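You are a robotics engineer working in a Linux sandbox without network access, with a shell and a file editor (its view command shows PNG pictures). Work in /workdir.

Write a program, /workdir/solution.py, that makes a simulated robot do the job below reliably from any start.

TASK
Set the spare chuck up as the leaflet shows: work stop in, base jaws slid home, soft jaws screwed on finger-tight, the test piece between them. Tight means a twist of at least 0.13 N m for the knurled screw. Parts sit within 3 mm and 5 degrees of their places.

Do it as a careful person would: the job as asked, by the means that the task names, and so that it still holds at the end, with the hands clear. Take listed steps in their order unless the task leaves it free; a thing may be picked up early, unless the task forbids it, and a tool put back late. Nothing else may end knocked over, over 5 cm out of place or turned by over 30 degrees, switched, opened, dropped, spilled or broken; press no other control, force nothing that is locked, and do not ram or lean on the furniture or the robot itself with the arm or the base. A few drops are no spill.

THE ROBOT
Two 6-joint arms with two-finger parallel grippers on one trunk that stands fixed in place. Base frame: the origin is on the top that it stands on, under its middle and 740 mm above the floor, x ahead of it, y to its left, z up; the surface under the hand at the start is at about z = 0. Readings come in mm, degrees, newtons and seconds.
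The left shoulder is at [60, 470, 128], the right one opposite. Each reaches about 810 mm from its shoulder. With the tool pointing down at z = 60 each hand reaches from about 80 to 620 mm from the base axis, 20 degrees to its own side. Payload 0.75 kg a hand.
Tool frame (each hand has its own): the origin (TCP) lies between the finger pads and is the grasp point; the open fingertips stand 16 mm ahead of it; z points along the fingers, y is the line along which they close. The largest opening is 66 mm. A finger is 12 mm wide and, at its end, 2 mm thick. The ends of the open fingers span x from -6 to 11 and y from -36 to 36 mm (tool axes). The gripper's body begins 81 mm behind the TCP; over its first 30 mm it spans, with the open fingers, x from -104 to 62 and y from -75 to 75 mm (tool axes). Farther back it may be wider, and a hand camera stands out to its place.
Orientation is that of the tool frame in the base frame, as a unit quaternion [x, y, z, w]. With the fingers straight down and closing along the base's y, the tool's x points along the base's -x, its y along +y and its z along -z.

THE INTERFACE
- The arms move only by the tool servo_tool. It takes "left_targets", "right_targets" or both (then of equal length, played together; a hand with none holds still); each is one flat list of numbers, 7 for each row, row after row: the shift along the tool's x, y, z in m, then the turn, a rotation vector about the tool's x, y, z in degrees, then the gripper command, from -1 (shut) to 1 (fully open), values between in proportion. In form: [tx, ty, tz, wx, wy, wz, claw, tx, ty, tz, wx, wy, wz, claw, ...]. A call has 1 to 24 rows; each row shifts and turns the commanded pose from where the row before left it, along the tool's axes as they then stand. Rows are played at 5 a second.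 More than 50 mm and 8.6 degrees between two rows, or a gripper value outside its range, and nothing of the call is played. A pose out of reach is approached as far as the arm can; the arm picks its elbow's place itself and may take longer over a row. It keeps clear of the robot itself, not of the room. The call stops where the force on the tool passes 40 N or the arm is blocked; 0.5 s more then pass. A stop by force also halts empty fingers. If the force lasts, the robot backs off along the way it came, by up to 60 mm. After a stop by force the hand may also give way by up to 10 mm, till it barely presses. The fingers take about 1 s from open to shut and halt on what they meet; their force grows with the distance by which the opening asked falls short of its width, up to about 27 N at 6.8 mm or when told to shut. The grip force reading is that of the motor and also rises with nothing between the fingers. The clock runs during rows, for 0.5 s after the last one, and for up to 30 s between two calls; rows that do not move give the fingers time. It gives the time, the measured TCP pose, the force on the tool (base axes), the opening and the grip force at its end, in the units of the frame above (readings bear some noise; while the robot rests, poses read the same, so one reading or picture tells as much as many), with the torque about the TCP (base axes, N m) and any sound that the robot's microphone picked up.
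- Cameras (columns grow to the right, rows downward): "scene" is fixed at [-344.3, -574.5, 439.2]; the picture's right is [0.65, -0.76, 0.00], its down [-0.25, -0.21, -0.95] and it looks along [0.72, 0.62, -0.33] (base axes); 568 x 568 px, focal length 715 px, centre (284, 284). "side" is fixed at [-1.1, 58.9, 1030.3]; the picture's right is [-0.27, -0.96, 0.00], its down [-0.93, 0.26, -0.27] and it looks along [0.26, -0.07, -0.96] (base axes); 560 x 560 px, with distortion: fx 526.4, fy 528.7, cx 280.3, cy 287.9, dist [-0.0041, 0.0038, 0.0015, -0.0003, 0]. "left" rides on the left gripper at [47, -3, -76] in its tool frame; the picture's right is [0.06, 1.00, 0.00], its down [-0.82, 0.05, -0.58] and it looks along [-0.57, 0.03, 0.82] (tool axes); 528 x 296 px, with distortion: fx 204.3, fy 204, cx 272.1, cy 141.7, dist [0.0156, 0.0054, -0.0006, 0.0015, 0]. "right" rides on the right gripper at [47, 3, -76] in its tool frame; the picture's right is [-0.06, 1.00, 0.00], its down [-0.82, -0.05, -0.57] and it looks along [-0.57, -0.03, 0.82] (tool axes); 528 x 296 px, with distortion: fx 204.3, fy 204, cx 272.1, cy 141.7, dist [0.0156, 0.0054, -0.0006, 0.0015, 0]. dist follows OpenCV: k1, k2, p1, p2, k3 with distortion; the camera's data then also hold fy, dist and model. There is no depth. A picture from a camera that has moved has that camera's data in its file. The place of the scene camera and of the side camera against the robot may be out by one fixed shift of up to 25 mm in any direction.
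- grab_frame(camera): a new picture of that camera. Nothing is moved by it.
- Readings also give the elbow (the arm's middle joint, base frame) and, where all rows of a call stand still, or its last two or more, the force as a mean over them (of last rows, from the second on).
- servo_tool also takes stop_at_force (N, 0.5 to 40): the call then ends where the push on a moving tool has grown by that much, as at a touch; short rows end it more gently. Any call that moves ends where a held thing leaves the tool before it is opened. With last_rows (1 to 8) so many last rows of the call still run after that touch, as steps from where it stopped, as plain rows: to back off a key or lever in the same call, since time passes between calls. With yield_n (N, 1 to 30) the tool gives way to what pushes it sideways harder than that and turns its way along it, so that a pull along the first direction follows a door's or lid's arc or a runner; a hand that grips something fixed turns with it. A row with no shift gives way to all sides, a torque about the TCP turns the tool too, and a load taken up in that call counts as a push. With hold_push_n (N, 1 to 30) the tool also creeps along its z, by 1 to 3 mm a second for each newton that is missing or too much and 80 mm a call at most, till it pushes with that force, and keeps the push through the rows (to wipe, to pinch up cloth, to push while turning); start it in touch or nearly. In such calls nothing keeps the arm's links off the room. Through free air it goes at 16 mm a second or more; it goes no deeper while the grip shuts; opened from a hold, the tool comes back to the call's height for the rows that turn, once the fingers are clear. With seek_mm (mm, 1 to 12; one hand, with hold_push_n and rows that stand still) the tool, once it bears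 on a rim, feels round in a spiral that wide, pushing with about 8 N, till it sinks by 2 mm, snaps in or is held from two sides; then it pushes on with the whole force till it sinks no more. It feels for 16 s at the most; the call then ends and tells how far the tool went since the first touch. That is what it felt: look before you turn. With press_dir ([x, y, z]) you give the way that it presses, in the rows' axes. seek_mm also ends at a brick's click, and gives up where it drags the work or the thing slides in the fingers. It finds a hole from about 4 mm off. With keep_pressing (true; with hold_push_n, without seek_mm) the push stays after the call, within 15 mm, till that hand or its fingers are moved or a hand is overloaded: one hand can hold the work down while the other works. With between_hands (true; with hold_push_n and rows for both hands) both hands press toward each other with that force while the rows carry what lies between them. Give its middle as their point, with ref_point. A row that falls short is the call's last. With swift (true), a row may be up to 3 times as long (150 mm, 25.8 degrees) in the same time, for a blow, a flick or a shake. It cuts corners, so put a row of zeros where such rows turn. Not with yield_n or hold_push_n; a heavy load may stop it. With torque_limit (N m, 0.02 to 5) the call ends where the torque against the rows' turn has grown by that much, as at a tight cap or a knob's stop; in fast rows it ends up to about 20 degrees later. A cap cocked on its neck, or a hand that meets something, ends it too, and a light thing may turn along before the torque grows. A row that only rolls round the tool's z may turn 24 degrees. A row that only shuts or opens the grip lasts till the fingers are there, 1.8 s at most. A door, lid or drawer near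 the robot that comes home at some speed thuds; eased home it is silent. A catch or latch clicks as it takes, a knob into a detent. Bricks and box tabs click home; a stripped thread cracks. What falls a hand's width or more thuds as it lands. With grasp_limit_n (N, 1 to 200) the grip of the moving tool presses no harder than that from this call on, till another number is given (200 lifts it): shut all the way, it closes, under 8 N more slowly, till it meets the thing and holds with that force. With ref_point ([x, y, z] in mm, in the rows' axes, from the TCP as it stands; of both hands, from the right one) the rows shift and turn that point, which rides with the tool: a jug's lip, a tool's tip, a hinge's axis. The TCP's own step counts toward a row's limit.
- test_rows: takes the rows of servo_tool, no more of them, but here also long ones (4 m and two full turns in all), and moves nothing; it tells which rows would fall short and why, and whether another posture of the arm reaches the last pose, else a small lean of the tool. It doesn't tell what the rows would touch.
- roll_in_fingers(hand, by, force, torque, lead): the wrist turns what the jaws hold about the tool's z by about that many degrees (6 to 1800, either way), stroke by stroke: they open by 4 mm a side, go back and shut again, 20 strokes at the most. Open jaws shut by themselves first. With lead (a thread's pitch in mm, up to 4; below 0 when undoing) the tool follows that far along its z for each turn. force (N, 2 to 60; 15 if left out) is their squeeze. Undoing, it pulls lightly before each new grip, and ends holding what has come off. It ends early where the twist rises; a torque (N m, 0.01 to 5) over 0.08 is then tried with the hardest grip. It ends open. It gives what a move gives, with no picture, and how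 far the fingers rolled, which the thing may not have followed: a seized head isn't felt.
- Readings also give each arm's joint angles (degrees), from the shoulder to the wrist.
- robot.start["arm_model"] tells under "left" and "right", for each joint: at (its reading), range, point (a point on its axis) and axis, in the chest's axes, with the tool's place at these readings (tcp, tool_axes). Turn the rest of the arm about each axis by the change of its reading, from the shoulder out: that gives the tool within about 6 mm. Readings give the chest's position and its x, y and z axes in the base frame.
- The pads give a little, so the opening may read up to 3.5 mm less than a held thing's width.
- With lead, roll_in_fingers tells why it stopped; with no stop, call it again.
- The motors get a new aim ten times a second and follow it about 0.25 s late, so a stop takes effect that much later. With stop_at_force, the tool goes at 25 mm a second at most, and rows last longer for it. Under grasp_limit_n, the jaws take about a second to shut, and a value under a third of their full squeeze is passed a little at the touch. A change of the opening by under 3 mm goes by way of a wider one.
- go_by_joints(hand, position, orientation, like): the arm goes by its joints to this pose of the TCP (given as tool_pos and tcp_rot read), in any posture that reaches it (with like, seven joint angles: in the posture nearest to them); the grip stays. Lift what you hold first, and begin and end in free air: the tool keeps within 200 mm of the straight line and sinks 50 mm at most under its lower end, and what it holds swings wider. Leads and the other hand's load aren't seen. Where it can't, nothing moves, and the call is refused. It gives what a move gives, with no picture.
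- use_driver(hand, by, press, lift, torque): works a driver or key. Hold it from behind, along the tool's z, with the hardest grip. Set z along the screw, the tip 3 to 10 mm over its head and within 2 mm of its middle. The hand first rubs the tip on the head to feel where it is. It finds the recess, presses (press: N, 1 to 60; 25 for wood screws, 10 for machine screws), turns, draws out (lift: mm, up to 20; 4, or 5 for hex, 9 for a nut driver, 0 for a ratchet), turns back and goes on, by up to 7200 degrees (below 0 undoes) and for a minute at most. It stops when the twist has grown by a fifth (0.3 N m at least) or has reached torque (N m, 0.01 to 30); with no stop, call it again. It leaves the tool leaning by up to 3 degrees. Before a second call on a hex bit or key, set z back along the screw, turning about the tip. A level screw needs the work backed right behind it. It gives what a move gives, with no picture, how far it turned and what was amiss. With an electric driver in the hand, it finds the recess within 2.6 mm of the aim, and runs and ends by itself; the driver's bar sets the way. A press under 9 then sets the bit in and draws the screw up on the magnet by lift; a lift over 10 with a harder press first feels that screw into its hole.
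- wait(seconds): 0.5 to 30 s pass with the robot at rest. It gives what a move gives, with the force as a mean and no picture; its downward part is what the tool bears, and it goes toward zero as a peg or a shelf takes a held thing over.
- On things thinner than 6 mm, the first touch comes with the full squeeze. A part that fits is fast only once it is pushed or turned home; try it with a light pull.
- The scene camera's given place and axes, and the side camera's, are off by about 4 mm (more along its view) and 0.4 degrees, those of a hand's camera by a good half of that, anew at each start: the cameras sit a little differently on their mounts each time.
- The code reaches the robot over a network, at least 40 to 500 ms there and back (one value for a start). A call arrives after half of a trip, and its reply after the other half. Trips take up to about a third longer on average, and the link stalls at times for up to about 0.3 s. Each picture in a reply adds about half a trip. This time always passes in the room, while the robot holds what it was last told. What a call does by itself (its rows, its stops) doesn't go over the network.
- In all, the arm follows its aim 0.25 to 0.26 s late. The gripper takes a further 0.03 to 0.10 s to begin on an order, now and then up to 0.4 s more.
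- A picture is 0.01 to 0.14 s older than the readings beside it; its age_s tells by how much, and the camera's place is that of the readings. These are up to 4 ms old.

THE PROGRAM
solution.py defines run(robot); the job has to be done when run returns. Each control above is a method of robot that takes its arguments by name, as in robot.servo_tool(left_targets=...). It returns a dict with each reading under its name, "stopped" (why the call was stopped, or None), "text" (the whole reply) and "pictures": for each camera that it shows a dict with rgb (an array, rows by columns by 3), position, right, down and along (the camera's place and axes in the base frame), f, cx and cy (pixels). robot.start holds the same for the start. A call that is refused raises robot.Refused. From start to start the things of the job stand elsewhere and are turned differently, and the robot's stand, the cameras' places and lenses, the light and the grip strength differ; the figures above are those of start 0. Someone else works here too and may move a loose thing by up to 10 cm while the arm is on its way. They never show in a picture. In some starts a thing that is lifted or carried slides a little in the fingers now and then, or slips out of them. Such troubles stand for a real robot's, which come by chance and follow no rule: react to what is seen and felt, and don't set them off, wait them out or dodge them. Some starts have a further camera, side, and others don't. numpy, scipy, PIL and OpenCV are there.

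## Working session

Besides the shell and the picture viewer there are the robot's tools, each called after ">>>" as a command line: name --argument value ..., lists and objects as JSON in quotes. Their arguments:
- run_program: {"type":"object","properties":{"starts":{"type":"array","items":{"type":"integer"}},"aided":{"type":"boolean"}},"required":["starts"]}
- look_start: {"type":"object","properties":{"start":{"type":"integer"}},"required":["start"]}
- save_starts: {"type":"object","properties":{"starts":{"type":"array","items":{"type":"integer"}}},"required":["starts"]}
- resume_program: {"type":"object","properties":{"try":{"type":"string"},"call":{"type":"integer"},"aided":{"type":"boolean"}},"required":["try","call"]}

Start 0 reads:
time: 0.0
left_tool_pos: [289.8, 20.6, 238.9]
left_tcp_rot: [0.001, 1.0, 0.005, -0.003]
left_contact_force: [-0.2, 0.9, 0.5]
left_ft_torque: [-0.04, 0.05, 0.04]
left_opening: 65.9
left_finger_force: 0.1
left_joint angles: [62.9, 36.4, 0.0, 33.3, 0.0, 111.1, 62.8]
left_elbow: [162.7, 269.0, 334.2]
right_tool_pos: [411.0, -333.7, 240.1]
right_tcp_rot: [0.0, 1.0, -0.002, -0.006]
right_contact_force: [-1.1, -0.1, 0.0]
right_ft_torque: [-0.01, -0.03, 0.0]
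right_opening: 65.9
right_finger_force: 0.1
right_joint angles: [21.2, 3.9, 0.0, 82.9, 0.1, 94.0, 21.1]
right_elbow: [134.0, -441.2, 423.0]
chest position: [-0.0, -0.0, 128.1]
chest axes: [[1.0, 0.0, 0.0], [0.0, 1.0, 0.0], [0.0, 0.0, 1.0]]
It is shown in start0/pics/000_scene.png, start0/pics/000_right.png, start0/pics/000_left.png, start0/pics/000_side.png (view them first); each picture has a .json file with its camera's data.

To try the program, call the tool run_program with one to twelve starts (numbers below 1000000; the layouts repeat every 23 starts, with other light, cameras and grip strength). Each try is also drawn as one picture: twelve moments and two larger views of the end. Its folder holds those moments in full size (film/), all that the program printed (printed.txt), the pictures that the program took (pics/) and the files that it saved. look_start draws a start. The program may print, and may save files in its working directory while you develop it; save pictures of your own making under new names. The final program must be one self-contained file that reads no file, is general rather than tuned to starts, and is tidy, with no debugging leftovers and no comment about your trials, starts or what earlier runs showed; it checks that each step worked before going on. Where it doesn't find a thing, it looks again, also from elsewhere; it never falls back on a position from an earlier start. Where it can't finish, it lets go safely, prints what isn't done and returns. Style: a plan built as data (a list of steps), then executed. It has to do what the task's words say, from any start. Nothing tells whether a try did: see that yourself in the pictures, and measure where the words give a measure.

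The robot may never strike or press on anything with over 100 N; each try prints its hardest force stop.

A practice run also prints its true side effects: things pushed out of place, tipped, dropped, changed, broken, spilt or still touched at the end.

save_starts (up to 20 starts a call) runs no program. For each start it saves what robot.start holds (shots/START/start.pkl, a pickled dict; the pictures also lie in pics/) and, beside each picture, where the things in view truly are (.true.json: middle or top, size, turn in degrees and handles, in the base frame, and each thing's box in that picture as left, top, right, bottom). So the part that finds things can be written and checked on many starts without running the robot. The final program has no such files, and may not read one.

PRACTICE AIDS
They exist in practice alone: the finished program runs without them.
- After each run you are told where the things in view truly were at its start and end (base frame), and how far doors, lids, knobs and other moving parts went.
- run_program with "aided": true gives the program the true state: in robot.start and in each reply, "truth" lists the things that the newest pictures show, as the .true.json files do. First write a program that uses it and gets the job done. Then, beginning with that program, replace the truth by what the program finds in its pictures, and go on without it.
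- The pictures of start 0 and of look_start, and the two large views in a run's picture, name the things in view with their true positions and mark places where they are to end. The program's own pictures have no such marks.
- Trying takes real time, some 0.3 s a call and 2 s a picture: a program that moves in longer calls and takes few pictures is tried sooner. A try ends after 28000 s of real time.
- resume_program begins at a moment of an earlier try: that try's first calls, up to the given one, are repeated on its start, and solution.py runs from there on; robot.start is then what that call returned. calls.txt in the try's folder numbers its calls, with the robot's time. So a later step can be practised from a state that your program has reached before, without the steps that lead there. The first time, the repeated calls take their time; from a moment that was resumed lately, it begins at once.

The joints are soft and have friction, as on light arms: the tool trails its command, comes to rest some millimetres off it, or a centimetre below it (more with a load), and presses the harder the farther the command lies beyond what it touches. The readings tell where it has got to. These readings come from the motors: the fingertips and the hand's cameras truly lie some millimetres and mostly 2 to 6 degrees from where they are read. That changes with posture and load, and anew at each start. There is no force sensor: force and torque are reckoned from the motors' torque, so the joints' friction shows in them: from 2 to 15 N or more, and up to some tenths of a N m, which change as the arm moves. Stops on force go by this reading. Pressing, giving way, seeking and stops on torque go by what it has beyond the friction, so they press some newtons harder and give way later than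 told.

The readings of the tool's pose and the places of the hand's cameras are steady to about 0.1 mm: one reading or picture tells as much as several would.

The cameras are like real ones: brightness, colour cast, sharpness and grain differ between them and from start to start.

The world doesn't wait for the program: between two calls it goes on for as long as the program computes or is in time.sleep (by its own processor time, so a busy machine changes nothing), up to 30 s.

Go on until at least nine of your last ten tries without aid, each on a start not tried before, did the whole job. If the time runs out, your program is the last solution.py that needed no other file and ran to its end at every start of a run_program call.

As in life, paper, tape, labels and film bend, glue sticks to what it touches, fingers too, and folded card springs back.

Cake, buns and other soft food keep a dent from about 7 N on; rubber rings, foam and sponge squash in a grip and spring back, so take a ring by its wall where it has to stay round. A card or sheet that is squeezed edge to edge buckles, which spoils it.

```bash
cd /workdir; ls -laR . | head -60; for f in start0/pics/*.json; do echo $f; cat $f; echo; done; nproc; free -g; python3 -V
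```

```text
.:
total 16
drwxr-xr-x  4 agent agent 4096 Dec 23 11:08 .
drwxr-xr-x 22 root  root  4096 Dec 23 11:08 ..
drwxr-xr-x  2 agent agent 4096 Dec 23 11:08 pics
drwxr-xr-x  3 agent agent 4096 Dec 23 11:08 start0

./pics:
total 8
drwxr-xr-x 2 agent agent 4096 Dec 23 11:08 .
drwxr-xr-x 4 agent agent 4096 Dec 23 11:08 ..

./start0:
total 12
drwxr-xr-x 3 agent agent 4096 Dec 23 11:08 .
drwxr-xr-x 4 agent agent 4096 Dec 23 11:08 ..
drwxr-xr-x 2 agent agent 4096 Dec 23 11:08 pics

./start0/pics:
total 1296
drwxr-xr-x 2 agent agent   4096 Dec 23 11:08 .
drwxr-xr-x 3 agent agent   4096 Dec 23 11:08 ..
-rw-r--r-- 1 agent agent    269 Jan  1  1970 000_left.json
-rw-r--r-- 1 agent agent 263709 Jan  1  1970 000_left.png
-rw-r--r-- 1 agent agent    276 Jan  1  1970 000_right.json
-rw-r--r-- 1 agent agent 194474 Jan  1  1970 000_right.png
-rw-r--r-- 1 agent agent    196 Jan  1  1970 000_scene.json
-rw-r--r-- 1 agent agent 436974 Jan  1  1970 000_scene.png
-rw-r--r-- 1 agent agent    274 Jan  1  1970 000_side.json
-rw-r--r-- 1 agent agent 397881 Jan  1  1970 000_side.png
start0/pics/000_left.json
{"position": [243.1, 17.6, 314.9], "right": [-0.0573, 0.9983, 0.0106], "down": [0.82, 0.041, 0.5709], "along": [0.5696, 0.0415, -0.8209], "f": 204.3, "cx": 272.1, "cy": 141.7, "fy": 204.0, "dist": [0.0156, 0.0054, -0.0006, 0.0015, 0], "model": "radial", "age_s": 0.042}
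start0/pics/000_right.json
{"position": [365.4, -330.7, 316.6], "right": [0.0604, 0.9982, -0.0045], "down": [0.8243, -0.0474, 0.5642], "along": [0.5629, -0.0378, -0.8256], "f": 204.3, "cx": 272.1, "cy": 141.7, "fy": 204.0, "dist": [0.0156, 0.0054, -0.0006, 0.0015, 0], "model": "radial", "age_s": 0.032}
start0/pics/000_scene.json
{"position": [-344.3, -574.5, 439.2], "right": [0.651, -0.7591, 0.0], "down": [-0.2469, -0.2117, -0.9456], "along": [0.7178, 0.6156, -0.3252], "f": 714.7, "cx": 284.0, "cy": 284.0, "age_s": 0.085}
start0/pics/000_side.json
{"position": [-1.1, 58.9, 1030.3], "right": [-0.2736, -0.9618, 0.0], "down": [-0.9258, 0.2634, -0.2712], "along": [0.2609, -0.0742, -0.9625], "f": 526.4, "cx": 280.3, "cy": 287.9, "fy": 528.7, "dist": [-0.0041, 0.0038, 0.0015, -0.0003, 0], "model": "radial", "age_s": 0.069}
2
               total        used        free      shared  buff/cache   available
Mem:               3           0           3           0           0           3
Swap:              0           0           0
Python 3.13.15
```

View /workdir/start0/pics/000_scene.png

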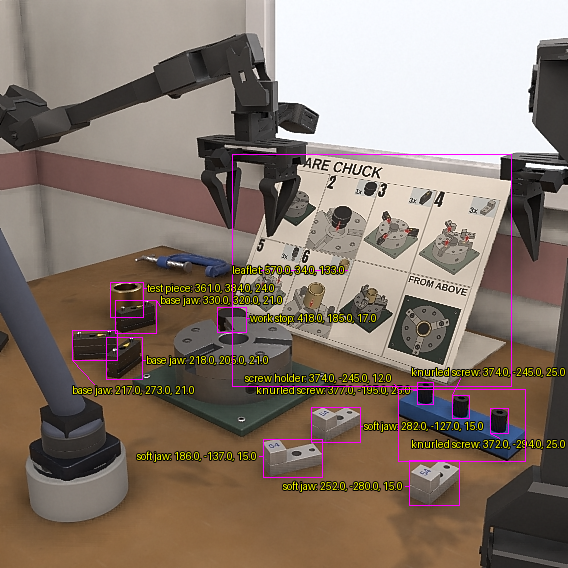

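View /workdir/start0/pics/000_side.png

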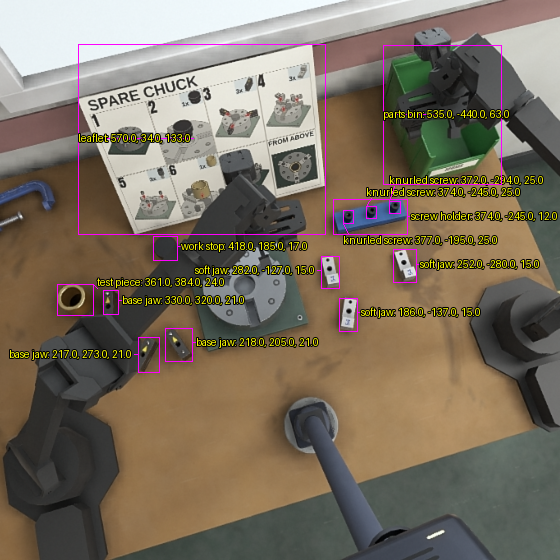

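View /workdir/start0/pics/000_left.png

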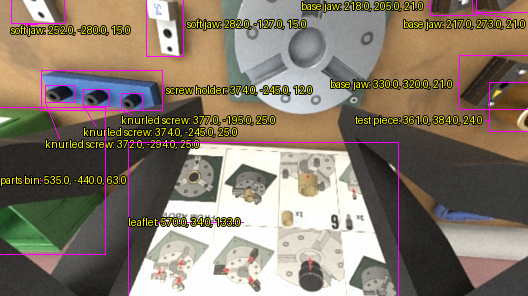

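View /workdir/start0/pics/000_right.png

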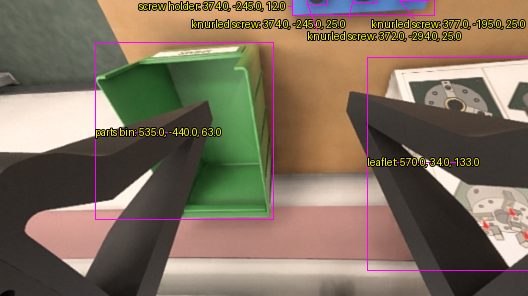

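>>> save_starts --starts '[0,1,2,3,4,5,6,7,8,9,10,11]'

```text
shots/0: start.pkl, pics/000_scene.true.json, pics/000_right.true.json, pics/000_left.true.json, pics/000_side.true.json
shots/1: start.pkl, pics/000_scene.true.json, pics/000_right.true.json, pics/000_left.true.json, pics/000_side.true.json
shots/2: start.pkl, pics/000_scene.true.json, pics/000_right.true.json, pics/000_left.true.json, pics/000_side.true.json
shots/3: start.pkl, pics/000_scene.true.json, pics/000_right.true.json, pics/000_left.true.json, pics/000_side.true.json
shots/4: start.pkl, pics/000_scene.true.json, pics/000_right.true.json, pics/000_left.true.json, pics/000_side.true.json
shots/5: start.pkl, pics/000_scene.true.json, pics/000_right.true.json, pics/000_left.true.json, pics/000_side.true.json
shots/6: start.pkl, pics/000_scene.true.json, pics/000_right.true.json, pics/000_left.true.json, pics/000_side.true.json
shots/7: start.pkl, pics/000_scene.true.json, pics/000_right.true.json, pics/000_left.true.json, pics/000_side.true.json
shots/8: start.pkl, pics/000_scene.true.json, pics/000_right.true.json, pics/000_left.true.json, pics/000_side.true.json
shots/9: start.pkl, pics/000_scene.true.json, pics/000_right.true.json, pics/000_left.true.json, pics/000_side.true.json
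shots/10: start.pkl, pics/000_scene.true.json, pics/000_right.true.json, pics/000_left.true.json, pics/000_side.true.json
shots/11: start.pkl, pics/000_scene.true.json, pics/000_right.true.json, pics/000_left.true.json, pics/000_side.true.json
```

```bash
cd /workdir; ls shots/0/pics; cat shots/0/pics/000_scene.true.json; echo; cat shots/0/pics/000_side.true.json; echo; python3 -c "
import pickle
d=pickle.load(open('shots/0/start.pkl','rb'))
for k,v in d.items():
    if k=='pictures':
        for c,p in v.items(): print(c,{kk:(vv if kk!='rgb' else vv.shape) for kk,vv in p.items()})
    else: print(k,v)
"; pip list 2>/dev/null
```

```text
000_left.json
000_left.png
000_left.true.json
000_right.json
000_right.png
000_right.true.json
000_scene.json
000_scene.png
000_scene.true.json
000_side.json
000_side.png
000_side.true.json
{"time_s": 0.0, "things": [{"name": "work stop", "centre": [418.0, 185.0, 17.0], "size": [48.0, 48.0, 34.0], "yaw": -116.0, "tilt": 0, "foot_top_z": [0.0, 34.0], "box": [217, 307, 246, 332]}, {"name": "base jaw", "centre": [218.0, 205.0, 21.0], "size": [62.0, 20.0, 41.0], "yaw": -159.0, "tilt": 0, "foot_top_z": [0.0, 41.0], "box": [106, 337, 142, 379]}, {"name": "soft jaw", "centre": [186.0, -137.0, 15.0], "size": [63.0, 24.0, 30.0], "yaw": -27.0, "tilt": 0, "foot_top_z": [0.0, 30.0], "box": [263, 439, 322, 477]}, {"name": "base jaw", "centre": [217.0, 273.0, 21.0], "size": [62.0, 20.0, 41.0], "yaw": 140.0, "tilt": 0, "foot_top_z": [0.0, 41.0], "box": [72, 330, 117, 360]}, {"name": "soft jaw", "centre": [282.0, -127.0, 15.0], "size": [63.0, 24.0, 30.0], "yaw": -6.0, "tilt": 0, "foot_top_z": [0.0, 30.0], "box": [311, 407, 360, 442]}, {"name": "base jaw", "centre": [330.0, 320.0, 21.0], "size": [62.0, 20.0, 41.0], "yaw": 170.0, "tilt": 0, "foot_top_z":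 [0.0, 41.0], "box": [115, 300, 156, 333]}, {"name": "soft jaw", "centre": [252.0, -280.0, 15.0], "size": [63.0, 24.0, 30.0], "yaw": -1.0, "tilt": 0, "foot_top_z": [0.0, 30.0], "box": [409, 460, 459, 505]}, {"name": "test piece", "centre": [361.0, 384.0, 24.0], "size": [53.0, 53.0, 48.0], "yaw": -95.0, "tilt": 0, "foot_top_z": [0.0, 48.0], "box": [110, 282, 143, 317]}, {"name": "knurled screw", "centre": [377.0, -195.0, 25.0], "size": [18.0, 18.0, 41.0], "yaw": -93.0, "tilt": 0, "foot_top_z": [5.0, 46.0], "box": [417, 382, 433, 404]}, {"name": "knurled screw", "centre": [374.0, -245.0, 25.0], "size": [18.0, 18.0, 41.0], "yaw": -93.0, "tilt": 0, "foot_top_z": [5.0, 46.0], "box": [452, 395, 469, 418]}, {"name": "knurled screw", "centre": [372.0, -294.0, 25.0], "size": [18.0, 18.0, 41.0], "yaw": -93.0, "tilt": 0, "foot_top_z": [5.0, 46.0], "box": [490, 408, 508, 433]}, {"name": "screw holder", "centre": [374.0, -245.0, 12.0], "size": [150.0, 40.0, 24.0], "yaw": -93.0, "tilt": 0, "foot_top_z": [0.0, 24.0], "box": [398, 389, 525, 461]}, {"name": "parts bin", "centre": [535.0, -440.0, 63.0], "size": [150.0, 235.0, 125.0], "yaw": -90.0, "tilt": 0, "foot_top_z": [0.0, 125.0], "handles": [[421.0, -440.0, 65.0]]}, {"name": "leaflet", "centre": [570.0, 34.0, 133.0], "size": [420.0, 193.0, 265.0], "yaw": -90.0, "tilt": 0, "foot_top_z": [0.0, 265.0], "box": [232, 154, 511, 386]}]}
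{"time_s": 0.0, "things": [{"name": "work stop", "centre": [418.0, 185.0, 17.0], "size": [48.0, 48.0, 34.0], "yaw": -116.0, "tilt": 0, "foot_top_z": [0.0, 34.0], "box": [153, 236, 177, 260]}, {"name": "base jaw", "centre": [218.0, 205.0, 21.0], "size": [62.0, 20.0, 41.0], "yaw": -159.0, "tilt": 0, "foot_top_z": [0.0, 41.0], "box": [165, 328, 192, 361]}, {"name": "soft jaw", "centre": [186.0, -137.0, 15.0], "size": [63.0, 24.0, 30.0], "yaw": -27.0, "tilt": 0, "foot_top_z": [0.0, 30.0], "box": [339, 298, 357, 331]}, {"name": "base jaw", "centre": [217.0, 273.0, 21.0], "size": [62.0, 20.0, 41.0], "yaw": 140.0, "tilt": 0, "foot_top_z": [0.0, 41.0], "box": [138, 337, 159, 372]}, {"name": "soft jaw", "centre": [282.0, -127.0, 15.0], "size": [63.0, 24.0, 30.0], "yaw": -6.0, "tilt": 0, "foot_top_z": [0.0, 30.0], "box": [321, 256, 339, 288]}, {"name": "base jaw", "centre": [330.0, 320.0, 21.0], "size": [62.0, 20.0, 41.0], "yaw": 170.0, "tilt": 0, "foot_top_z": [0.0, 41.0], "box": [103, 290, 118, 314]}, {"name": "soft jaw", "centre": [252.0, -280.0, 15.0], "size": [63.0, 24.0, 30.0], "yaw": -1.0, "tilt": 0, "foot_top_z": [0.0, 30.0], "box": [393, 249, 416, 282]}, {"name": "test piece", "centre": [361.0, 384.0, 24.0], "size": [53.0, 53.0, 48.0], "yaw": -95.0, "tilt": 0, "foot_top_z": [0.0, 48.0], "box": [57, 284, 93, 315]}, {"name": "knurled screw", "centre": [377.0, -195.0, 25.0], "size": [18.0, 18.0, 41.0], "yaw": -93.0, "tilt": 0, "foot_top_z": [5.0, 46.0], "box": [343, 210, 353, 223]}, {"name": "knurled screw", "centre": [374.0, -245.0, 25.0], "size": [18.0, 18.0, 41.0], "yaw": -93.0, "tilt": 0, "foot_top_z": [5.0, 46.0], "box": [366, 206, 376, 218]}, {"name": "knurled screw", "centre": [372.0, -294.0, 25.0], "size": [18.0, 18.0, 41.0], "yaw": -93.0, "tilt": 0, "foot_top_z": [5.0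, 46.0], "box": [389, 201, 400, 213]}, {"name": "screw holder", "centre": [374.0, -245.0, 12.0], "size": [150.0, 40.0, 24.0], "yaw": -93.0, "tilt": 0, "foot_top_z": [0.0, 24.0], "box": [333, 199, 407, 234]}, {"name": "parts bin", "centre": [535.0, -440.0, 63.0], "size": [150.0, 235.0, 125.0], "yaw": -90.0, "tilt": 0, "foot_top_z": [0.0, 125.0], "handles": [[421.0, -440.0, 65.0]], "box": [383, 45, 501, 184]}, {"name": "leaflet", "centre": [570.0, 34.0, 133.0], "size": [420.0, 193.0, 265.0], "yaw": -90.0, "tilt": 0, "foot_top_z": [0.0, 265.0], "box": [78, 44, 325, 234]}]}
stopped None
text time: 0.0
left_tool_pos: [289.8, 20.6, 238.9]
left_tcp_rot: [0.001, 1.0, 0.005, -0.003]
left_contact_force: [-0.2, 0.9, 0.5]
left_ft_torque: [-0.04, 0.05, 0.04]
left_opening: 65.9
left_finger_force: 0.1
left_joint angles: [62.9, 36.4, 0.0, 33.3, 0.0, 111.1, 62.8]
left_elbow: [162.7, 269.0, 334.2]
right_tool_pos: [411.0, -333.7, 240.1]
right_tcp_rot: [0.0, 1.0, -0.002, -0.006]
right_contact_force: [-1.1, -0.1, 0.0]
right_ft_torque: [-0.01, -0.03, 0.0]
right_opening: 65.9
right_finger_force: 0.1
right_joint angles: [21.2, 3.9, 0.0, 82.9, 0.1, 94.0, 21.1]
right_elbow: [134.0, -441.2, 423.0]
chest position: [-0.0, -0.0, 128.1]
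chest axes: [[1.0, 0.0, 0.0], [0.0, 1.0, 0.0], [0.0, 0.0, 1.0]]
time 0.0
left_tool_pos [289.8, 20.6, 238.9]
left_tcp_rot [0.001, 1.0, 0.005, -0.003]
left_contact_force [-0.2, 0.9, 0.5]
left_ft_torque [-0.04, 0.05, 0.04]
left_opening 65.9
left_finger_force 0.1
left_joint angles [62.9, 36.4, 0.0, 33.3, 0.0, 111.1, 62.8]
left_elbow [162.7, 269.0, 334.2]
right_tool_pos [411.0, -333.7, 240.1]
right_tcp_rot [0.0, 1.0, -0.002, -0.006]
right_contact_force [-1.1, -0.1, 0.0]
right_ft_torque [-0.01, -0.03, 0.0]
right_opening 65.9
right_finger_force 0.1
right_joint angles [21.2, 3.9, 0.0, 82.9, 0.1, 94.0, 21.1]
right_elbow [134.0, -441.2, 423.0]
chest position [-0.0, -0.0, 128.1]
chest axes [[1.0, 0.0, 0.0], [0.0, 1.0, 0.0], [0.0, 0.0, 1.0]]
scene {'position': array([-344.3, -574.5,  439.2]), 'right': array([ 0.651 , -0.7591,  0.    ]), 'down': array([-0.2469, -0.2117, -0.9456]), 'along': array([ 0.7178,  0.6156, -0.3252]), 'f': 714.7, 'cx': 284.0, 'cy': 284.0, 'age_s': 0.085, 'rgb': (568, 568, 3)}
right {'position': array([ 365.4, -330.7,  316.6]), 'right': array([ 0.0604,  0.9982, -0.0045]), 'down': array([ 0.8243, -0.0474,  0.5642]), 'along': array([ 0.5629, -0.0378, -0.8256]), 'f': 204.3, 'cx': 272.1, 'cy': 141.7, 'fy': 204.0, 'dist': array([ 0.0156,  0.0054, -0.0006,  0.0015,  0.    ]), 'model': 'radial', 'age_s': 0.032, 'rgb': (296, 528, 3)}
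left {'position': array([243.1,  17.6, 314.9]), 'right': array([-0.0573,  0.9983,  0.0106]), 'down': array([0.82  , 0.041 , 0.5709]), 'along': array([ 0.5696,  0.0415, -0.8209]), 'f': 204.3, 'cx': 272.1, 'cy': 141.7, 'fy': 204.0, 'dist': array([ 0.0156,  0.0054, -0.0006,  0.0015,  0.    ]), 'model': 'radial', 'age_s': 0.042, 'rgb': (296, 528, 3)}
side {'position': array([  -1.1,   58.9, 1030.3]), 'right': array([-0.2736, -0.9618,  0.    ]), 'down': array([-0.9258,  0.2634, -0.2712]), 'along': array([ 0.2609, -0.0742, -0.9625]), 'f': 526.4, 'cx': 280.3, 'cy': 287.9, 'fy': 528.7, 'dist': array([-0.0041,  0.0038,  0.0015, -0.0003,  0.    ]), 'model': 'radial', 'age_s': 0.069, 'rgb': (560, 560, 3)}
arm_model {'left': {'at': [62.92, 36.36, 0.0, 33.28, 0.01, 111.07, 62.78], 'range': [[-175.0, 175.0], [-104.0, 70.0], [0.0, 0.0], [2.0, 178.0], [-175.0, 175.0], [-105.0, 126.0], [-175.0, 175.0]], 'point': [[60.0, 470.0, -48.0], [60.0, 470.0, 0.0], [60.0, 470.0, 0.0], [162.8, 268.9, 206.3], [248.2, 102.0, 275.9], [290.8, 18.5, 310.7], [290.2, 19.7, 205.9]], 'axis': [[0.0, 0.0, -1.0], [0.8904, 0.4552, 0.0], [0.0, 0.0, 0.0], [0.8904, 0.4552, 0.0], [-0.4268, 0.8348, -0.3479], [0.8904, 0.4552, -0.0001], [0.0058, -0.011, 0.9999]], 'slides': [False, False, False, False, False, False, False], 'tcp': [289.8, 20.7, 110.9], 'tool_axes': [[-1.0, 0.0016, 0.005], [0.0017, 0.9999, 0.011], [-0.005, 0.011, -0.9999]]}, 'right': {'at': [21.18, 3.9, 0.0, 82.94, 0.1, 93.95, 21.15], 'range': [[-175.0, 175.0], [-104.0, 70.0], [0.0, 0.0], [2.0, 178.0], [-175.0, 175.0], [-105.0, 126.0], [-175.0, 175.0]], 'point': [[60.0, -470.0, -48.0], [60.0, -470.0, 0.0], [60.0, -470.0, 0.0], [134.4, -441.2, 295.3], [320.6, -369.0, 306.3], [413.7, -333.0, 311.9], [412.3, -333.3, 207.1]], 'axis': [[0.0, 0.0, 1.0], [-0.3613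, 0.9325, 0.0], [0.0, 0.0, 0.0], [-0.3613, 0.9325, 0.0], [0.931, 0.3607, 0.0552], [-0.3614, 0.9324, 0.0017], [-0.0135, -0.0034, -0.9999]], 'slides': [False, False, False, False, False, False, False], 'tcp': [411.1, -333.6, 112.1], 'tool_axes': [[-0.9999, 0.0002, 0.0127], [0.0001, 1.0, -0.0034], [-0.0127, -0.0034, -0.9999]]}}
```

>>> save_starts --starts '[12,13,14,15,16,17,18,19,20,21,22]'

```text
shots/12: start.pkl, pics/000_scene.true.json, pics/000_right.true.json, pics/000_left.true.json, pics/000_side.true.json
shots/13: start.pkl, pics/000_scene.true.json, pics/000_right.true.json, pics/000_left.true.json, pics/000_side.true.json
shots/14: start.pkl, pics/000_scene.true.json, pics/000_right.true.json, pics/000_left.true.json, pics/000_side.true.json
shots/15: start.pkl, pics/000_scene.true.json, pics/000_right.true.json, pics/000_left.true.json, pics/000_side.true.json
shots/16: start.pkl, pics/000_scene.true.json, pics/000_right.true.json, pics/000_left.true.json, pics/000_side.true.json
shots/17: start.pkl, pics/000_scene.true.json, pics/000_right.true.json, pics/000_left.true.json, pics/000_side.true.json
shots/18: start.pkl, pics/000_scene.true.json, pics/000_right.true.json, pics/000_left.true.json, pics/000_side.true.json
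shots/19: start.pkl, pics/000_scene.true.json, pics/000_right.true.json, pics/000_left.true.json, pics/000_side.true.json
shots/20: start.pkl, pics/000_scene.true.json, pics/000_right.true.json, pics/000_left.true.json, pics/000_side.true.json
shots/21: start.pkl, pics/000_scene.true.json, pics/000_right.true.json, pics/000_left.true.json, pics/000_side.true.json
shots/22: start.pkl, pics/000_scene.true.json, pics/000_right.true.json, pics/000_left.true.json, pics/000_side.true.json
```

```bash
cd /workdir; mkdir -p v dev; python3 -c "
import cv2,numpy,scipy,PIL;print(cv2.__version__,numpy.__version__,scipy.__version__,PIL.__version__)
"; which gcc g++ cc clang; python3 -c "import torch" ; python3 -c "import matplotlib"; python3 -c "import numba"; lscpu | head -30
cat > dev/mont.py <<'E'
import pickle,numpy as np,cv2,sys
def grid(ims,n):
    h=max(i.shape[0] for i in ims);w=max(i.shape[1] for i in ims)
    r=(len(ims)+n-1)//n
    o=np.zeros((h*r,w*n,3),np.uint8)
    for k,i in enumerate(ims): o[k//n*h:k//n*h+i.shape[0],k%n*w:k%n*w+i.shape[1]]=i
    return o
if __name__=='__main__':
  for c in ['scene','side','left']:
    for a in range(2):
        ims=[]
        for s in range(a*12,min(23,a*12+12)):
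            d=pickle.load(open(f'shots/{s}/start.pkl','rb'))
            if c in d['pictures']: ims.append(d['pictures'][c]['rgb'][:,:,::-1])
        cv2.imwrite(f'v/{c}{a}.png',grid(ims,4 if c!='left' else 3))
E
python3 dev/mont.py
python3 - <<'E'
import pickle,json,glob
for s in range(23):
    d=pickle.load(open(f'shots/{s}/start.pkl','rb'))
    print('==',s,d['left_tool_pos'],d['right_tool_pos'],d['chest position'],d['arm_model']['left']['point'][1],[(c,p['position'].tolist(),p['f'],p['rgb'].shape[:2]) for c,p in d['pictures'].items()])
    T={}
    for f in glob.glob(f'shots/{s}/pics/*.true.json'):
        for t in json.load(open(f))['things']: T[(t['name'],tuple(t['centre']))]=t
    print('   ','; '.join(f"{t['name']} {[int(x) for x in t['centre'][:2]]} {t['yaw']:.0f} {[int(x) for x in t['size']]}" for k,t in sorted(T.items())))
E
```

```text
4.12.0 2.3.5 1.16.1 12.3.0
== 0 [289.8, 20.6, 238.9] [411.0, -333.7, 240.1] [-0.0, -0.0, 128.1] [60.0, 470.0, 0.0] [('scene', [-344.3, -574.5, 439.2], 714.7, (568, 568)), ('right', [365.4, -330.7, 316.6], 204.3, (296, 528)), ('left', [243.1, 17.6, 314.9], 204.3, (296, 528)), ('side', [-1.1, 58.9, 1030.3], 526.4, (560, 560))]
    base jaw [217, 273] 140 [62, 20, 41]; base jaw [218, 205] -159 [62, 20, 41]; base jaw [330, 320] 170 [62, 20, 41]; knurled screw [372, -294] -93 [18, 18, 41]; knurled screw [374, -245] -93 [18, 18, 41]; knurled screw [377, -195] -93 [18, 18, 41]; leaflet [570, 34] -90 [420, 193, 265]; parts bin [535, -440] -90 [150, 235, 125]; screw holder [374, -245] -93 [150, 40, 24]; soft jaw [186, -137] -27 [63, 24, 30]; soft jaw [252, -280] -1 [63, 24, 30]; soft jaw [282, -127] -6 [63, 24, 30]; test piece [361, 384] -95 [53, 53, 48]; work stop [418, 185] -116 [48, 48, 34]
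== 1 [290.3, 8.1, 239.2] [364.0, -353.9, 282.8] [-0.0, -0.0, 128.1] [60.0, 470.0, 0.0] [('scene', [-320.7, -660.5, 543.0], 780.3, (568, 568)), ('right', [317.2, -351.1, 358.9], 204.3, (296, 528)), ('left', [244.3, 3.9, 315.0], 204.3, (296, 528)), ('side', [-151.0, -54.4, 1027.6], 614.9, (560, 560))]
    base jaw [67, 229] 150 [62, 20, 41]; base jaw [139, 313] 2 [62, 20, 41]; base jaw [171, 241] 176 [62, 20, 41]; knurled screw [252, -104] -87 [18, 18, 41]; knurled screw [254, -154] -87 [18, 18, 41]; knurled screw [257, -204] -87 [18, 18, 41]; leaflet [446, 35] -85 [420, 193, 265]; parts bin [435, -440] -90 [150, 235, 125]; screw holder [254, -154] -87 [150, 40, 24]; soft jaw [120, -106] -88 [63, 24, 30]; soft jaw [177, -178] -5 [63, 24, 30]; soft jaw [197, -302] -87 [63, 24, 30]; test piece [319, 350] -88 [53, 53, 48]; work stop [271, 212] -116 [48, 48, 34]
== 2 [276.6, 89.4, 286.2] [309.9, -171.6, 271.2] [0.0, 0.3, 128.1] [60.0, 470.0, 0.0] [('scene', [-168.4, -606.5, 390.1], 701.9, (568, 568)), ('right', [263.6, -167.2, 347.6], 204.3, (296, 528)), ('left', [229.0, 85.6, 361.9], 204.3, (296, 528)), ('side', [-161.5, 225.7, 1330.0], 749.4, (560, 560))]
    base jaw [227, 250] 30 [62, 20, 41]; base jaw [297, 310] 178 [62, 20, 41]; base jaw [313, 259] 178 [62, 20, 41]; knurled screw [430, -187] -92 [18, 18, 41]; knurled screw [432, -137] -92 [18, 18, 41]; knurled screw [434, -87] -92 [18, 18, 41]; leaflet [569, 108] -90 [420, 193, 265]; parts bin [535, -390] -90 [150, 235, 125]; screw holder [432, -137] -92 [150, 40, 24]; soft jaw [212, -62] -1 [63, 24, 30]; soft jaw [295, -204] 8 [63, 24, 30]; soft jaw [307, -137] -4 [63, 24, 30]; test piece [363, 436] -81 [53, 53, 48]; work stop [425, 243] -91 [48, 48, 34]
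== 3 [290.6, 6.3, 238.2] [280.8, -216.1, 297.6] [-0.0, -0.0, 128.0] [60.0, 470.0, 0.0] [('scene', [519.1, -723.2, 399.0], 531.1, (568, 568)), ('right', [233.7, -212.9, 373.7], 204.3, (296, 528)), ('left', [244.2, 2.1, 314.2], 204.3, (296, 528)), ('side', [-20.3, 127.8, 1024.8], 512.9, (560, 560))]
    base jaw [161, 196] 179 [62, 20, 41]; base jaw [262, 310] 167 [62, 20, 41]; base jaw [334, 206] -14 [62, 20, 41]; knurled screw [377, -266] -109 [18, 18, 41]; knurled screw [394, -219] -109 [18, 18, 41]; knurled screw [410, -172] -109 [18, 18, 41]; leaflet [566, -5] -89 [420, 193, 265]; parts bin [535, -440] -90 [150, 235, 125]; screw holder [394, -219] -109 [150, 40, 24]; soft jaw [162, -99] 25 [63, 24, 30]; soft jaw [218, -284] 114 [63, 24, 30]; soft jaw [266, -105] -13 [63, 24, 30]; test piece [270, 407] -79 [53, 53, 48]; work stop [363, 277] 25 [48, 48, 34]
== 4 [300.4, 470.5, 307.4] [276.5, -221.6, 312.0] [0.0, 0.1, 127.9] [60.0, 470.0, 0.0] [('scene', [-364.0, -501.5, 341.2], 646.7, (568, 568)), ('right', [230.4, -218.8, 387.9], 204.3, (296, 528)), ('left', [254.3, 468.2, 383.6], 204.3, (296, 528)), ('side', [383.4, 109.5, 1049.0], 576.0, (560, 560))]
    base jaw [222, 257] -53 [62, 20, 41]; base jaw [342, 312] -82 [62, 20, 41]; base jaw [361, 175] 176 [62, 20, 41]; knurled screw [413, -241] -117 [18, 18, 41]; knurled screw [436, -196] -117 [18, 18, 41]; knurled screw [458, -152] -117 [18, 18, 41]; screw holder [436, -196] -117 [150, 40, 24]; soft jaw [222, -254] 11 [63, 24, 30]; soft jaw [250, -170] 7 [63, 24, 30]; soft jaw [308, -290] 27 [63, 24, 30]; test piece [412, 269] -64 [53, 53, 48]; work stop [451, 184] -104 [48, 48, 34]
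== 5 [290.1, 7.2, 238.4] [390.4, -419.0, 278.9] [-0.1, -0.0, 127.9] [60.0, 470.0, 0.0] [('scene', [186.7, -894.5, 392.4], 580.5, (568, 568)), ('right', [344.3, -415.8, 355.0], 204.3, (296, 528)), ('left', [243.4, 4.0, 314.5], 204.3, (296, 528)), ('side', [-290.1, -646.9, 651.8], 756.1, (560, 560))]
    base jaw [189, 169] 25 [62, 20, 41]; base jaw [290, 200] -161 [62, 20, 41]; base jaw [296, 322] 52 [62, 20, 41]; knurled screw [329, -150] -67 [18, 18, 41]; knurled screw [349, -196] -67 [18, 18, 41]; knurled screw [369, -242] -67 [18, 18, 41]; leaflet [519, 12] -90 [420, 193, 265]; parts bin [485, -490] -90 [150, 235, 125]; screw holder [349, -196] -67 [150, 40, 24]; soft jaw [149, -159] -3 [63, 24, 30]; soft jaw [165, -219] -11 [63, 24, 30]; soft jaw [313, -321] -147 [63, 24, 30]; test piece [386, 317] -80 [53, 53, 48]; work stop [364, 206] 93 [48, 48, 34]
== 6 [338.6, 105.3, 239.6] [297.8, -192.4, 274.2] [0.1, -0.0, 128.1] [60.0, 470.0, 0.0] [('scene', [-481.2, -484.7, 316.9], 704.0, (568, 568)), ('right', [251.0, -188.7, 350.6], 204.3, (296, 528)), ('left', [292.1, 101.3, 315.5], 204.3, (296, 528)), ('side', [-116.9, -118.1, 973.2], 636.3, (560, 560))]
    base jaw [65, 261] -151 [62, 20, 41]; base jaw [157, 277] -162 [62, 20, 41]; base jaw [207, 384] 176 [62, 20, 41]; knurled screw [300, -110] -83 [18, 18, 41]; knurled screw [306, -160] -83 [18, 18, 41]; knurled screw [312, -210] -83 [18, 18, 41]; leaflet [464, 90] -90 [420, 193, 265]; parts bin [435, -390] -90 [150, 235, 125]; screw holder [306, -160] -83 [150, 40, 24]; soft jaw [95, -45] 142 [63, 24, 30]; soft jaw [158, -199] -13 [63, 24, 30]; soft jaw [195, -65] -53 [63, 24, 30]; test piece [292, 367] -114 [53, 53, 48]; work stop [266, 248] -86 [48, 48, 34]
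== 7 [290.2, 15.3, 238.6] [310.2, -280.9, 318.9] [-0.2, -0.3, 128.1] [60.0, 470.0, 0.0] [('scene', [37.2, -781.4, 361.3], 589.9, (568, 568)), ('right', [263.1, -277.8, 394.8], 204.3, (296, 528)), ('left', [244.1, 10.8, 314.6], 204.3, (296, 528)), ('side', [-96.9, 63.4, 1346.6], 735.7, (560, 560))]
    base jaw [148, 221] -144 [62, 20, 41]; base jaw [299, 159] 164 [62, 20, 41]; base jaw [340, 238] 38 [62, 20, 41]; knurled screw [386, -160] -81 [18, 18, 41]; knurled screw [394, -209] -81 [18, 18, 41]; knurled screw [401, -258] -81 [18, 18, 41]; leaflet [569, 0] -90 [420, 193, 265]; parts bin [535, -490] -90 [150, 235, 125]; screw holder [394, -209] -81 [150, 40, 24]; soft jaw [168, -152] -15 [63, 24, 30]; soft jaw [207, -290] -18 [63, 24, 30]; soft jaw [279, -169] -65 [63, 24, 30]; test piece [433, 325] -100 [53, 53, 48]; work stop [411, 146] -127 [48, 48, 34]
== 8 [342.7, 90.3, 238.3] [309.9, -171.8, 240.7] [0.1, -0.1, 128.0] [60.0, 470.0, 0.0] [('scene', [-270.0, -554.8, 410.4], 666.8, (568, 568)), ('right', [263.4, -168.2, 316.6], 204.3, (296, 528)), ('left', [295.8, 86.3, 314.1], 204.3, (296, 528)), ('side', [557.8, -41.3, 984.1], 573.8, (560, 560))]
    base jaw [242, 429] 172 [62, 20, 41]; base jaw [247, 269] 164 [62, 20, 41]; base jaw [335, 316] -151 [62, 20, 41]; knurled screw [426, -142] -82 [18, 18, 41]; knurled screw [433, -192] -82 [18, 18, 41]; knurled screw [439, -241] -82 [18, 18, 41]; leaflet [595, 77] -86 [420, 193, 265]; parts bin [585, -390] -90 [150, 235, 125]; screw holder [433, -192] -82 [150, 40, 24]; soft jaw [241, -76] 7 [63, 24, 30]; soft jaw [279, -157] -25 [63, 24, 30]; soft jaw [351, -67] -34 [63, 24, 30]; test piece [455, 399] -66 [53, 53, 48]; work stop [442, 285] -98 [48, 48, 34]
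== 9 [396.4, 470.5, 271.7] [288.4, -404.4, 277.2] [-0.1, 0.1, 127.8] [60.0, 470.0, 0.0] [('scene', [118.3, -898.3, 399.0], 629.5, (568, 568)), ('right', [241.3, -400.9, 353.3], 204.3, (296, 528)), ('left', [349.9, 466.9, 347.6], 204.3, (296, 528)), ('side', [-364.7, 49.4, 1414.4], 675.6, (560, 560))]
    base jaw [80, 88] -169 [62, 20, 41]; base jaw [209, 222] -175 [62, 20, 41]; base jaw [233, 170] 177 [62, 20, 41]; g clamp [495, 390] -80 [194, 99, 27]; knurled screw [283, -368] -100 [18, 18, 41]; knurled screw [291, -319] -100 [18, 18, 41]; knurled screw [300, -270] -100 [18, 18, 41]; leaflet [461, -42] -89 [420, 193, 265]; parts bin [435, -540] -90 [150, 235, 125]; screw holder [291, -319] -100 [150, 40, 24]; soft jaw [73, -219] -14 [63, 24, 30]; soft jaw [142, -314] 27 [63, 24, 30]; soft jaw [185, -233] 130 [63, 24, 30]; test piece [339, 289] 113 [53, 53, 48]; work stop [316, 112] -83 [48, 48, 34]
== 10 [349.6, 57.2, 238.2] [301.1, -186.2, 269.4] [-0.0, -0.1, 128.0] [60.0, 470.0, 0.0] [('scene', [-258.3, -495.0, 513.5], 645.3, (568, 568)), ('right', [254.3, -182.9, 345.4], 204.3, (296, 528)), ('left', [303.2, 52.8, 314.2], 204.3, (296, 528)), ('side', [429.3, 85.9, 1375.8], 756.1, (560, 560))]
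    base jaw [229, 241] 84 [62, 20, 41]; base jaw [259, 366] -164 [62, 20, 41]; base jaw [302, 215] 25 [62, 20, 41]; knurled screw [483, -135] -89 [18, 18, 41]; knurled screw [483, -85] -89 [18, 18, 41]; knurled screw [484, -185] -89 [18, 18, 41]; leaflet [619, 50] -90 [420, 193, 265]; parts bin [585, -440] -90 [150, 235, 125]; screw holder [483, -135] -89 [150, 40, 24]; soft jaw [289, -122] -22 [63, 24, 30]; soft jaw [368, -188] 15 [63, 24, 30]; soft jaw [427, -263] 10 [63, 24, 30]; test piece [510, 346] -62 [53, 53, 48]; work stop [411, 259] -71 [48, 48, 34]
== 11 [397.0, 470.7, 298.8] [313.9, -369.3, 302.8] [0.1, 0.0, 128.0] [60.0, 470.0, 0.0] [('scene', [-355.2, -542.6, 484.0], 728.3, (568, 568)), ('right', [267.6, -365.9, 378.9], 204.3, (296, 528)), ('left', [350.4, 468.4, 375.0], 204.3, (296, 528)), ('side', [-7.6, 145.9, 1043.7], 425.0, (560, 560))]
    base jaw [173, 171] 173 [62, 20, 41]; base jaw [224, 227] -171 [62, 20, 41]; base jaw [344, 224] -119 [62, 20, 41]; g clamp [595, 440] -80 [194, 99, 27]; knurled screw [392, -212] -74 [18, 18, 41]; knurled screw [406, -260] -74 [18, 18, 41]; knurled screw [419, -308] -74 [18, 18, 41]; leaflet [565, -88] -90 [420, 193, 265]; parts bin [535, -490] -90 [150, 235, 125]; screw holder [406, -260] -74 [150, 40, 24]; soft jaw [212, -263] -9 [63, 24, 30]; soft jaw [280, -163] 31 [63, 24, 30]; soft jaw [309, -243] -12 [63, 24, 30]; test piece [476, 294] -110 [53, 53, 48]; work stop [384, 143] -94 [48, 48, 34]
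== 12 [349.8, 57.1, 238.9] [289.4, -301.7, 308.7] [0.0, -0.1, 127.7] [60.0, 470.0, 0.0] [('scene', [431.3, -683.1, 517.5], 597.2, (568, 568)), ('right', [243.5, -298.2, 385.2], 204.3, (296, 528)), ('left', [302.7, 53.9, 314.8], 204.3, (296, 528)), ('side', [-47.4, -70.8, 1011.8], 570.1, (560, 560))]
    base jaw [182, 334] 84 [62, 20, 41]; base jaw [188, 204] -178 [62, 20, 41]; base jaw [309, 312] -146 [62, 20, 41]; knurled screw [313, -196] -125 [18, 18, 41]; knurled screw [342, -155] -125 [18, 18, 41]; knurled screw [371, -114] -125 [18, 18, 41]; leaflet [519, 50] -90 [420, 193, 265]; parts bin [485, -440] -90 [150, 235, 125]; screw holder [342, -155] -125 [150, 40, 24]; soft jaw [137, -196] 4 [63, 24, 30]; soft jaw [161, -118] 15 [63, 24, 30]; soft jaw [224, -234] 27 [63, 24, 30]; test piece [350, 387] 83 [53, 53, 48]; work stop [369, 236] -80 [48, 48, 34]
== 13 [342.8, 91.8, 239.3] [402.1, -301.9, 240.9] [-0.0, -0.0, 128.1] [60.0, 470.0, 0.0] [('scene', [-257.9, -575.6, 526.3], 690.0, (568, 568)), ('right', [356.1, -298.6, 317.0], 204.3, (296, 528)), ('left', [296.2, 88.7, 315.4], 204.3, (296, 528)), ('side', [24.2, 183.0, 1039.0], 537.9, (560, 560))]
    base jaw [189, 292] -146 [62, 20, 41]; base jaw [250, 421] -175 [62, 20, 41]; base jaw [376, 341] 72 [62, 20, 41]; knurled screw [362, -148] -73 [18, 18, 41]; knurled screw [376, -196] -73 [18, 18, 41]; knurled screw [391, -243] -73 [18, 18, 41]; leaflet [566, 90] -90 [420, 193, 265]; parts bin [535, -390] -90 [150, 235, 125]; screw holder [376, -196] -73 [150, 40, 24]; soft jaw [159, -144] 38 [63, 24, 30]; soft jaw [175, -67] 171 [63, 24, 30]; soft jaw [232, -194] -68 [63, 24, 30]; test piece [388, 430] -101 [53, 53, 48]; work stop [416, 254] 153 [48, 48, 34]
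== 14 [351.4, 47.9, 237.6] [309.6, -281.7, 324.4] [0.3, 0.1, 128.0] [60.0, 470.0, 0.0] [('scene', [-279.5, -553.2, 494.1], 726.0, (568, 568)), ('right', [262.5, -278.7, 400.7], 204.3, (296, 528)), ('left', [305.3, 43.4, 313.9], 204.3, (296, 528)), ('side', [47.8, -87.5, 995.8], 570.6, (560, 560))]
    base jaw [175, 329] -157 [62, 20, 41]; base jaw [190, 227] -138 [62, 20, 41]; base jaw [278, 305] -176 [62, 20, 41]; knurled screw [309, -123] -74 [18, 18, 41]; knurled screw [323, -171] -74 [18, 18, 41]; knurled screw [337, -219] -74 [18, 18, 41]; leaflet [514, 37] -92 [420, 193, 265]; parts bin [485, -440] -90 [150, 235, 125]; screw holder [323, -171] -74 [150, 40, 24]; soft jaw [134, -114] -13 [63, 24, 30]; soft jaw [217, -198] -120 [63, 24, 30]; soft jaw [219, -108] 26 [63, 24, 30]; test piece [421, 326] 23 [53, 53, 48]; work stop [333, 206] -95 [48, 48, 34]
== 15 [288.3, 28.6, 238.7] [310.5, -281.3, 325.9] [0.2, -0.2, 128.0] [60.0, 470.0, 0.0] [('scene', [263.5, 872.7, 391.8], 732.0, (568, 568)), ('right', [263.5, -278.1, 402.1], 204.3, (296, 528)), ('left', [242.5, 24.3, 314.4], 204.3, (296, 528)), ('side', [-116.9, -148.0, 976.7], 533.9, (560, 560))]
    base jaw [132, 266] 116 [62, 20, 41]; base jaw [327, 198] -53 [62, 20, 41]; base jaw [343, 363] 163 [62, 20, 41]; knurled screw [324, -156] -80 [18, 18, 41]; knurled screw [333, -205] -80 [18, 18, 41]; knurled screw [341, -255] -80 [18, 18, 41]; leaflet [493, 70] -90 [420, 193, 265]; parts bin [485, -440] -90 [150, 235, 125]; screw holder [333, -205] -80 [150, 40, 24]; soft jaw [126, -69] -27 [63, 24, 30]; soft jaw [128, -246] 26 [63, 24, 30]; soft jaw [133, -138] 146 [63, 24, 30]; test piece [426, 325] -177 [53, 53, 48]; work stop [316, 294] -65 [48, 48, 34]
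== 16 [289.3, 26.1, 238.5] [270.9, -228.6, 310.9] [-0.1, 0.1, 128.1] [60.0, 470.0, 0.0] [('scene', [448.1, -701.2, 476.0], 551.7, (568, 568)), ('right', [224.3, -225.8, 386.9], 204.3, (296, 528)), ('left', [243.4, 22.7, 314.4], 204.3, (296, 528)), ('side', [-47.5, -131.3, 967.2], 604.3, (560, 560))]
    base jaw [254, 213] 149 [62, 20, 41]; base jaw [285, 365] -175 [62, 20, 41]; base jaw [289, 274] -160 [62, 20, 41]; knurled screw [379, -114] -64 [18, 18, 41]; knurled screw [402, -159] -64 [18, 18, 41]; knurled screw [424, -204] -64 [18, 18, 41]; leaflet [569, 50] -90 [420, 193, 265]; parts bin [535, -440] -90 [150, 235, 125]; screw holder [402, -159] -64 [150, 40, 24]; soft jaw [201, -163] 178 [63, 24, 30]; soft jaw [256, -275] -3 [63, 24, 30]; soft jaw [301, -136] -150 [63, 24, 30]; test piece [436, 336] -79 [53, 53, 48]; work stop [422, 237] 128 [48, 48, 34]
== 17 [341.0, 97.9, 238.8] [318.0, -157.1, 272.9] [0.1, -0.1, 128.0] [60.0, 470.0, 0.0] [('scene', [-258.5, -481.0, 496.0], 755.9, (568, 568)), ('right', [271.8, -153.7, 349.2], 204.3, (296, 528)), ('left', [294.6, 95.0, 314.8], 204.3, (296, 528)), ('side', [144.5, 120.4, 1399.7], 727.6, (560, 560))]
    base jaw [215, 279] 153 [62, 20, 41]; base jaw [329, 352] -24 [62, 20, 41]; base jaw [334, 285] -150 [62, 20, 41]; knurled screw [418, -83] -68 [18, 18, 41]; knurled screw [437, -129] -68 [18, 18, 41]; knurled screw [456, -175] -68 [18, 18, 41]; leaflet [619, 100] -90 [420, 193, 265]; parts bin [585, -390] -90 [150, 235, 125]; screw holder [437, -129] -68 [150, 40, 24]; soft jaw [230, -181] 11 [63, 24, 30]; soft jaw [285, -86] 75 [63, 24, 30]; soft jaw [347, -133] -60 [63, 24, 30]; test piece [493, 441] -114 [53, 53, 48]; work stop [472, 256] 170 [48, 48, 34]
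== 18 [290.4, 9.8, 238.3] [344.0, -340.4, 284.0] [0.1, -0.0, 128.0] [60.0, 470.0, 0.0] [('scene', [-333.3, -639.0, 431.1], 709.6, (568, 568)), ('right', [297.6, -336.9, 360.2], 204.3, (296, 528)), ('left', [243.2, 6.4, 314.4], 204.3, (296, 528)), ('side', [-131.3, -61.8, 1000.6], 594.1, (560, 560))]
    base jaw [117, 262] 147 [62, 20, 41]; base jaw [169, 192] -169 [62, 20, 41]; base jaw [234, 282] 164 [62, 20, 41]; knurled screw [325, -180] -82 [18, 18, 41]; knurled screw [332, -230] -82 [18, 18, 41]; knurled screw [340, -279] -82 [18, 18, 41]; leaflet [508, 27] -86 [420, 193, 265]; parts bin [485, -440] -90 [150, 235, 125]; screw holder [332, -230] -82 [150, 40, 24]; soft jaw [139, -207] -164 [63, 24, 30]; soft jaw [154, -145] 1 [63, 24, 30]; soft jaw [240, -143] -38 [63, 24, 30]; test piece [380, 345] -69 [53, 53, 48]; work stop [316, 266] 106 [48, 48, 34]
== 19 [341.0, 96.5, 238.8] [396.3, -469.7, 233.2] [-0.3, 0.1, 127.9] [60.0, 470.0, 0.0] [('scene', [-339.9, -710.8, 562.5], 537.4, (568, 568)), ('right', [350.3, -466.6, 309.6], 204.3, (296, 528)), ('left', [294.4, 93.4, 314.8], 204.3, (296, 528)), ('side', [-196.1, -84.1, 1060.0], 513.6, (560, 560))]
    base jaw [182, 383] 176 [62, 20, 41]; base jaw [189, 325] 178 [62, 20, 41]; base jaw [277, 250] 173 [62, 20, 41]; knurled screw [330, -92] -89 [18, 18, 41]; knurled screw [331, -142] -89 [18, 18, 41]; knurled screw [332, -192] -89 [18, 18, 41]; leaflet [511, 32] -89 [420, 193, 265]; parts bin [485, -390] -90 [150, 235, 125]; screw holder [331, -142] -89 [150, 40, 24]; soft jaw [126, -135] -30 [63, 24, 30]; soft jaw [164, -65] 178 [63, 24, 30]; soft jaw [241, -220] -29 [63, 24, 30]; test piece [356, 419] -90 [53, 53, 48]; work stop [328, 322] -88 [48, 48, 34]
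== 20 [395.3, 470.8, 204.9] [242.6, -370.9, 367.3] [-0.0, 0.0, 128.0] [60.0, 470.0, 0.0] [('scene', [-456.3, -607.9, 554.3], 780.3, (568, 568)), ('right', [195.1, -368.0, 443.4], 204.3, (296, 528)), ('left', [349.6, 467.7, 281.2], 204.3, (296, 528)), ('side', [-162.1, 30.9, 1094.1], 417.3, (560, 560))]
    base jaw [96, 179] -167 [62, 20, 41]; base jaw [177, 178] 37 [62, 20, 41]; base jaw [224, 332] -178 [62, 20, 41]; g clamp [495, 440] -80 [194, 99, 27]; knurled screw [287, -237] -82 [18, 18, 41]; knurled screw [294, -287] -82 [18, 18, 41]; knurled screw [301, -336] -82 [18, 18, 41]; leaflet [433, 44] -93 [420, 193, 265]; parts bin [435, -490] -90 [150, 235, 125]; screw holder [294, -287] -82 [150, 40, 24]; soft jaw [58, -290] -155 [63, 24, 30]; soft jaw [78, -227] -17 [63, 24, 30]; soft jaw [177, -161] 2 [63, 24, 30]; test piece [350, 320] -67 [53, 53, 48]; work stop [277, 158] -88 [48, 48, 34]
== 21 [351.1, 52.7, 238.6] [328.0, -259.9, 264.9] [0.1, -0.1, 128.0] [60.0, 470.0, 0.0] [('scene', [-566.8, -797.1, 621.2], 780.3, (568, 568)), ('right', [281.7, -256.0, 341.5], 204.3, (296, 528)), ('left', [304.4, 48.4, 314.6], 204.3, (296, 528)), ('side', [-59.4, 67.4, 1016.5], 653.4, (560, 560))]
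    base jaw [144, 241] 102 [62, 20, 41]; base jaw [159, 348] -172 [62, 20, 41]; base jaw [345, 195] 177 [62, 20, 41]; knurled screw [346, -275] -91 [18, 18, 41]; knurled screw [346, -225] -91 [18, 18, 41]; knurled screw [347, -175] -91 [18, 18, 41]; leaflet [506, 40] -92 [420, 193, 265]; parts bin [485, -440] -90 [150, 235, 125]; screw holder [346, -225] -91 [150, 40, 24]; soft jaw [125, -178] 5 [63, 24, 30]; soft jaw [144, -98] 5 [63, 24, 30]; soft jaw [264, -218] 52 [63, 24, 30]; test piece [400, 355] 115 [53, 53, 48]; work stop [298, 275] -87 [48, 48, 34]
== 22 [348.9, 63.1, 239.0] [345.9, -236.0, 240.8] [-0.1, -0.0, 128.1] [60.0, 470.0, 0.0] [('scene', [603.8, 774.0, 474.6], 737.3, (568, 568)), ('right', [299.7, -232.5, 317.0], 204.3, (296, 528)), ('left', [302.1, 59.9, 315.0], 204.3, (296, 528)), ('side', [103.0, 315.2, 1004.9], 590.3, (560, 560))]
    base jaw [209, 354] 164 [62, 20, 41]; base jaw [210, 142] -116 [62, 20, 41]; base jaw [335, 290] -179 [62, 20, 41]; knurled screw [414, -162] -80 [18, 18, 41]; knurled screw [423, -211] -80 [18, 18, 41]; knurled screw [432, -261] -80 [18, 18, 41]; leaflet [608, 55] -93 [420, 193, 265]; parts bin [585, -440] -90 [150, 235, 125]; screw holder [423, -211] -80 [150, 40, 24]; soft jaw [177, 4] 111 [63, 24, 30]; soft jaw [202, -119] 107 [63, 24, 30]; soft jaw [291, -144] -18 [63, 24, 30]; test piece [478, 361] -118 [53, 53, 48]; work stop [434, 222] -33 [48, 48, 34]which: no gcc in (/usr/local/sbin:/usr/local/bin:/usr/sbin:/usr/bin:/sbin:/bin)
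which: no g++ in (/usr/local/sbin:/usr/local/bin:/usr/sbin:/usr/bin:/sbin:/bin)
which: no cc in (/usr/local/sbin:/usr/local/bin:/usr/sbin:/usr/bin:/sbin:/bin)
which: no clang in (/usr/local/sbin:/usr/local/bin:/usr/sbin:/usr/bin:/sbin:/bin)
Traceback (most recent call last):
  File "<string>", line 1, in <module>
    import torch
ModuleNotFoundError: No module named 'torch'
Traceback (most recent call last):
  File "<string>", line 1, in <module>
    import matplotlib
ModuleNotFoundError: No module named 'matplotlib'
Traceback (most recent call last):
  File "<string>", line 1, in <module>
    import numba
ModuleNotFoundError: No module named 'numba'
bash: lscpu: command not found
```

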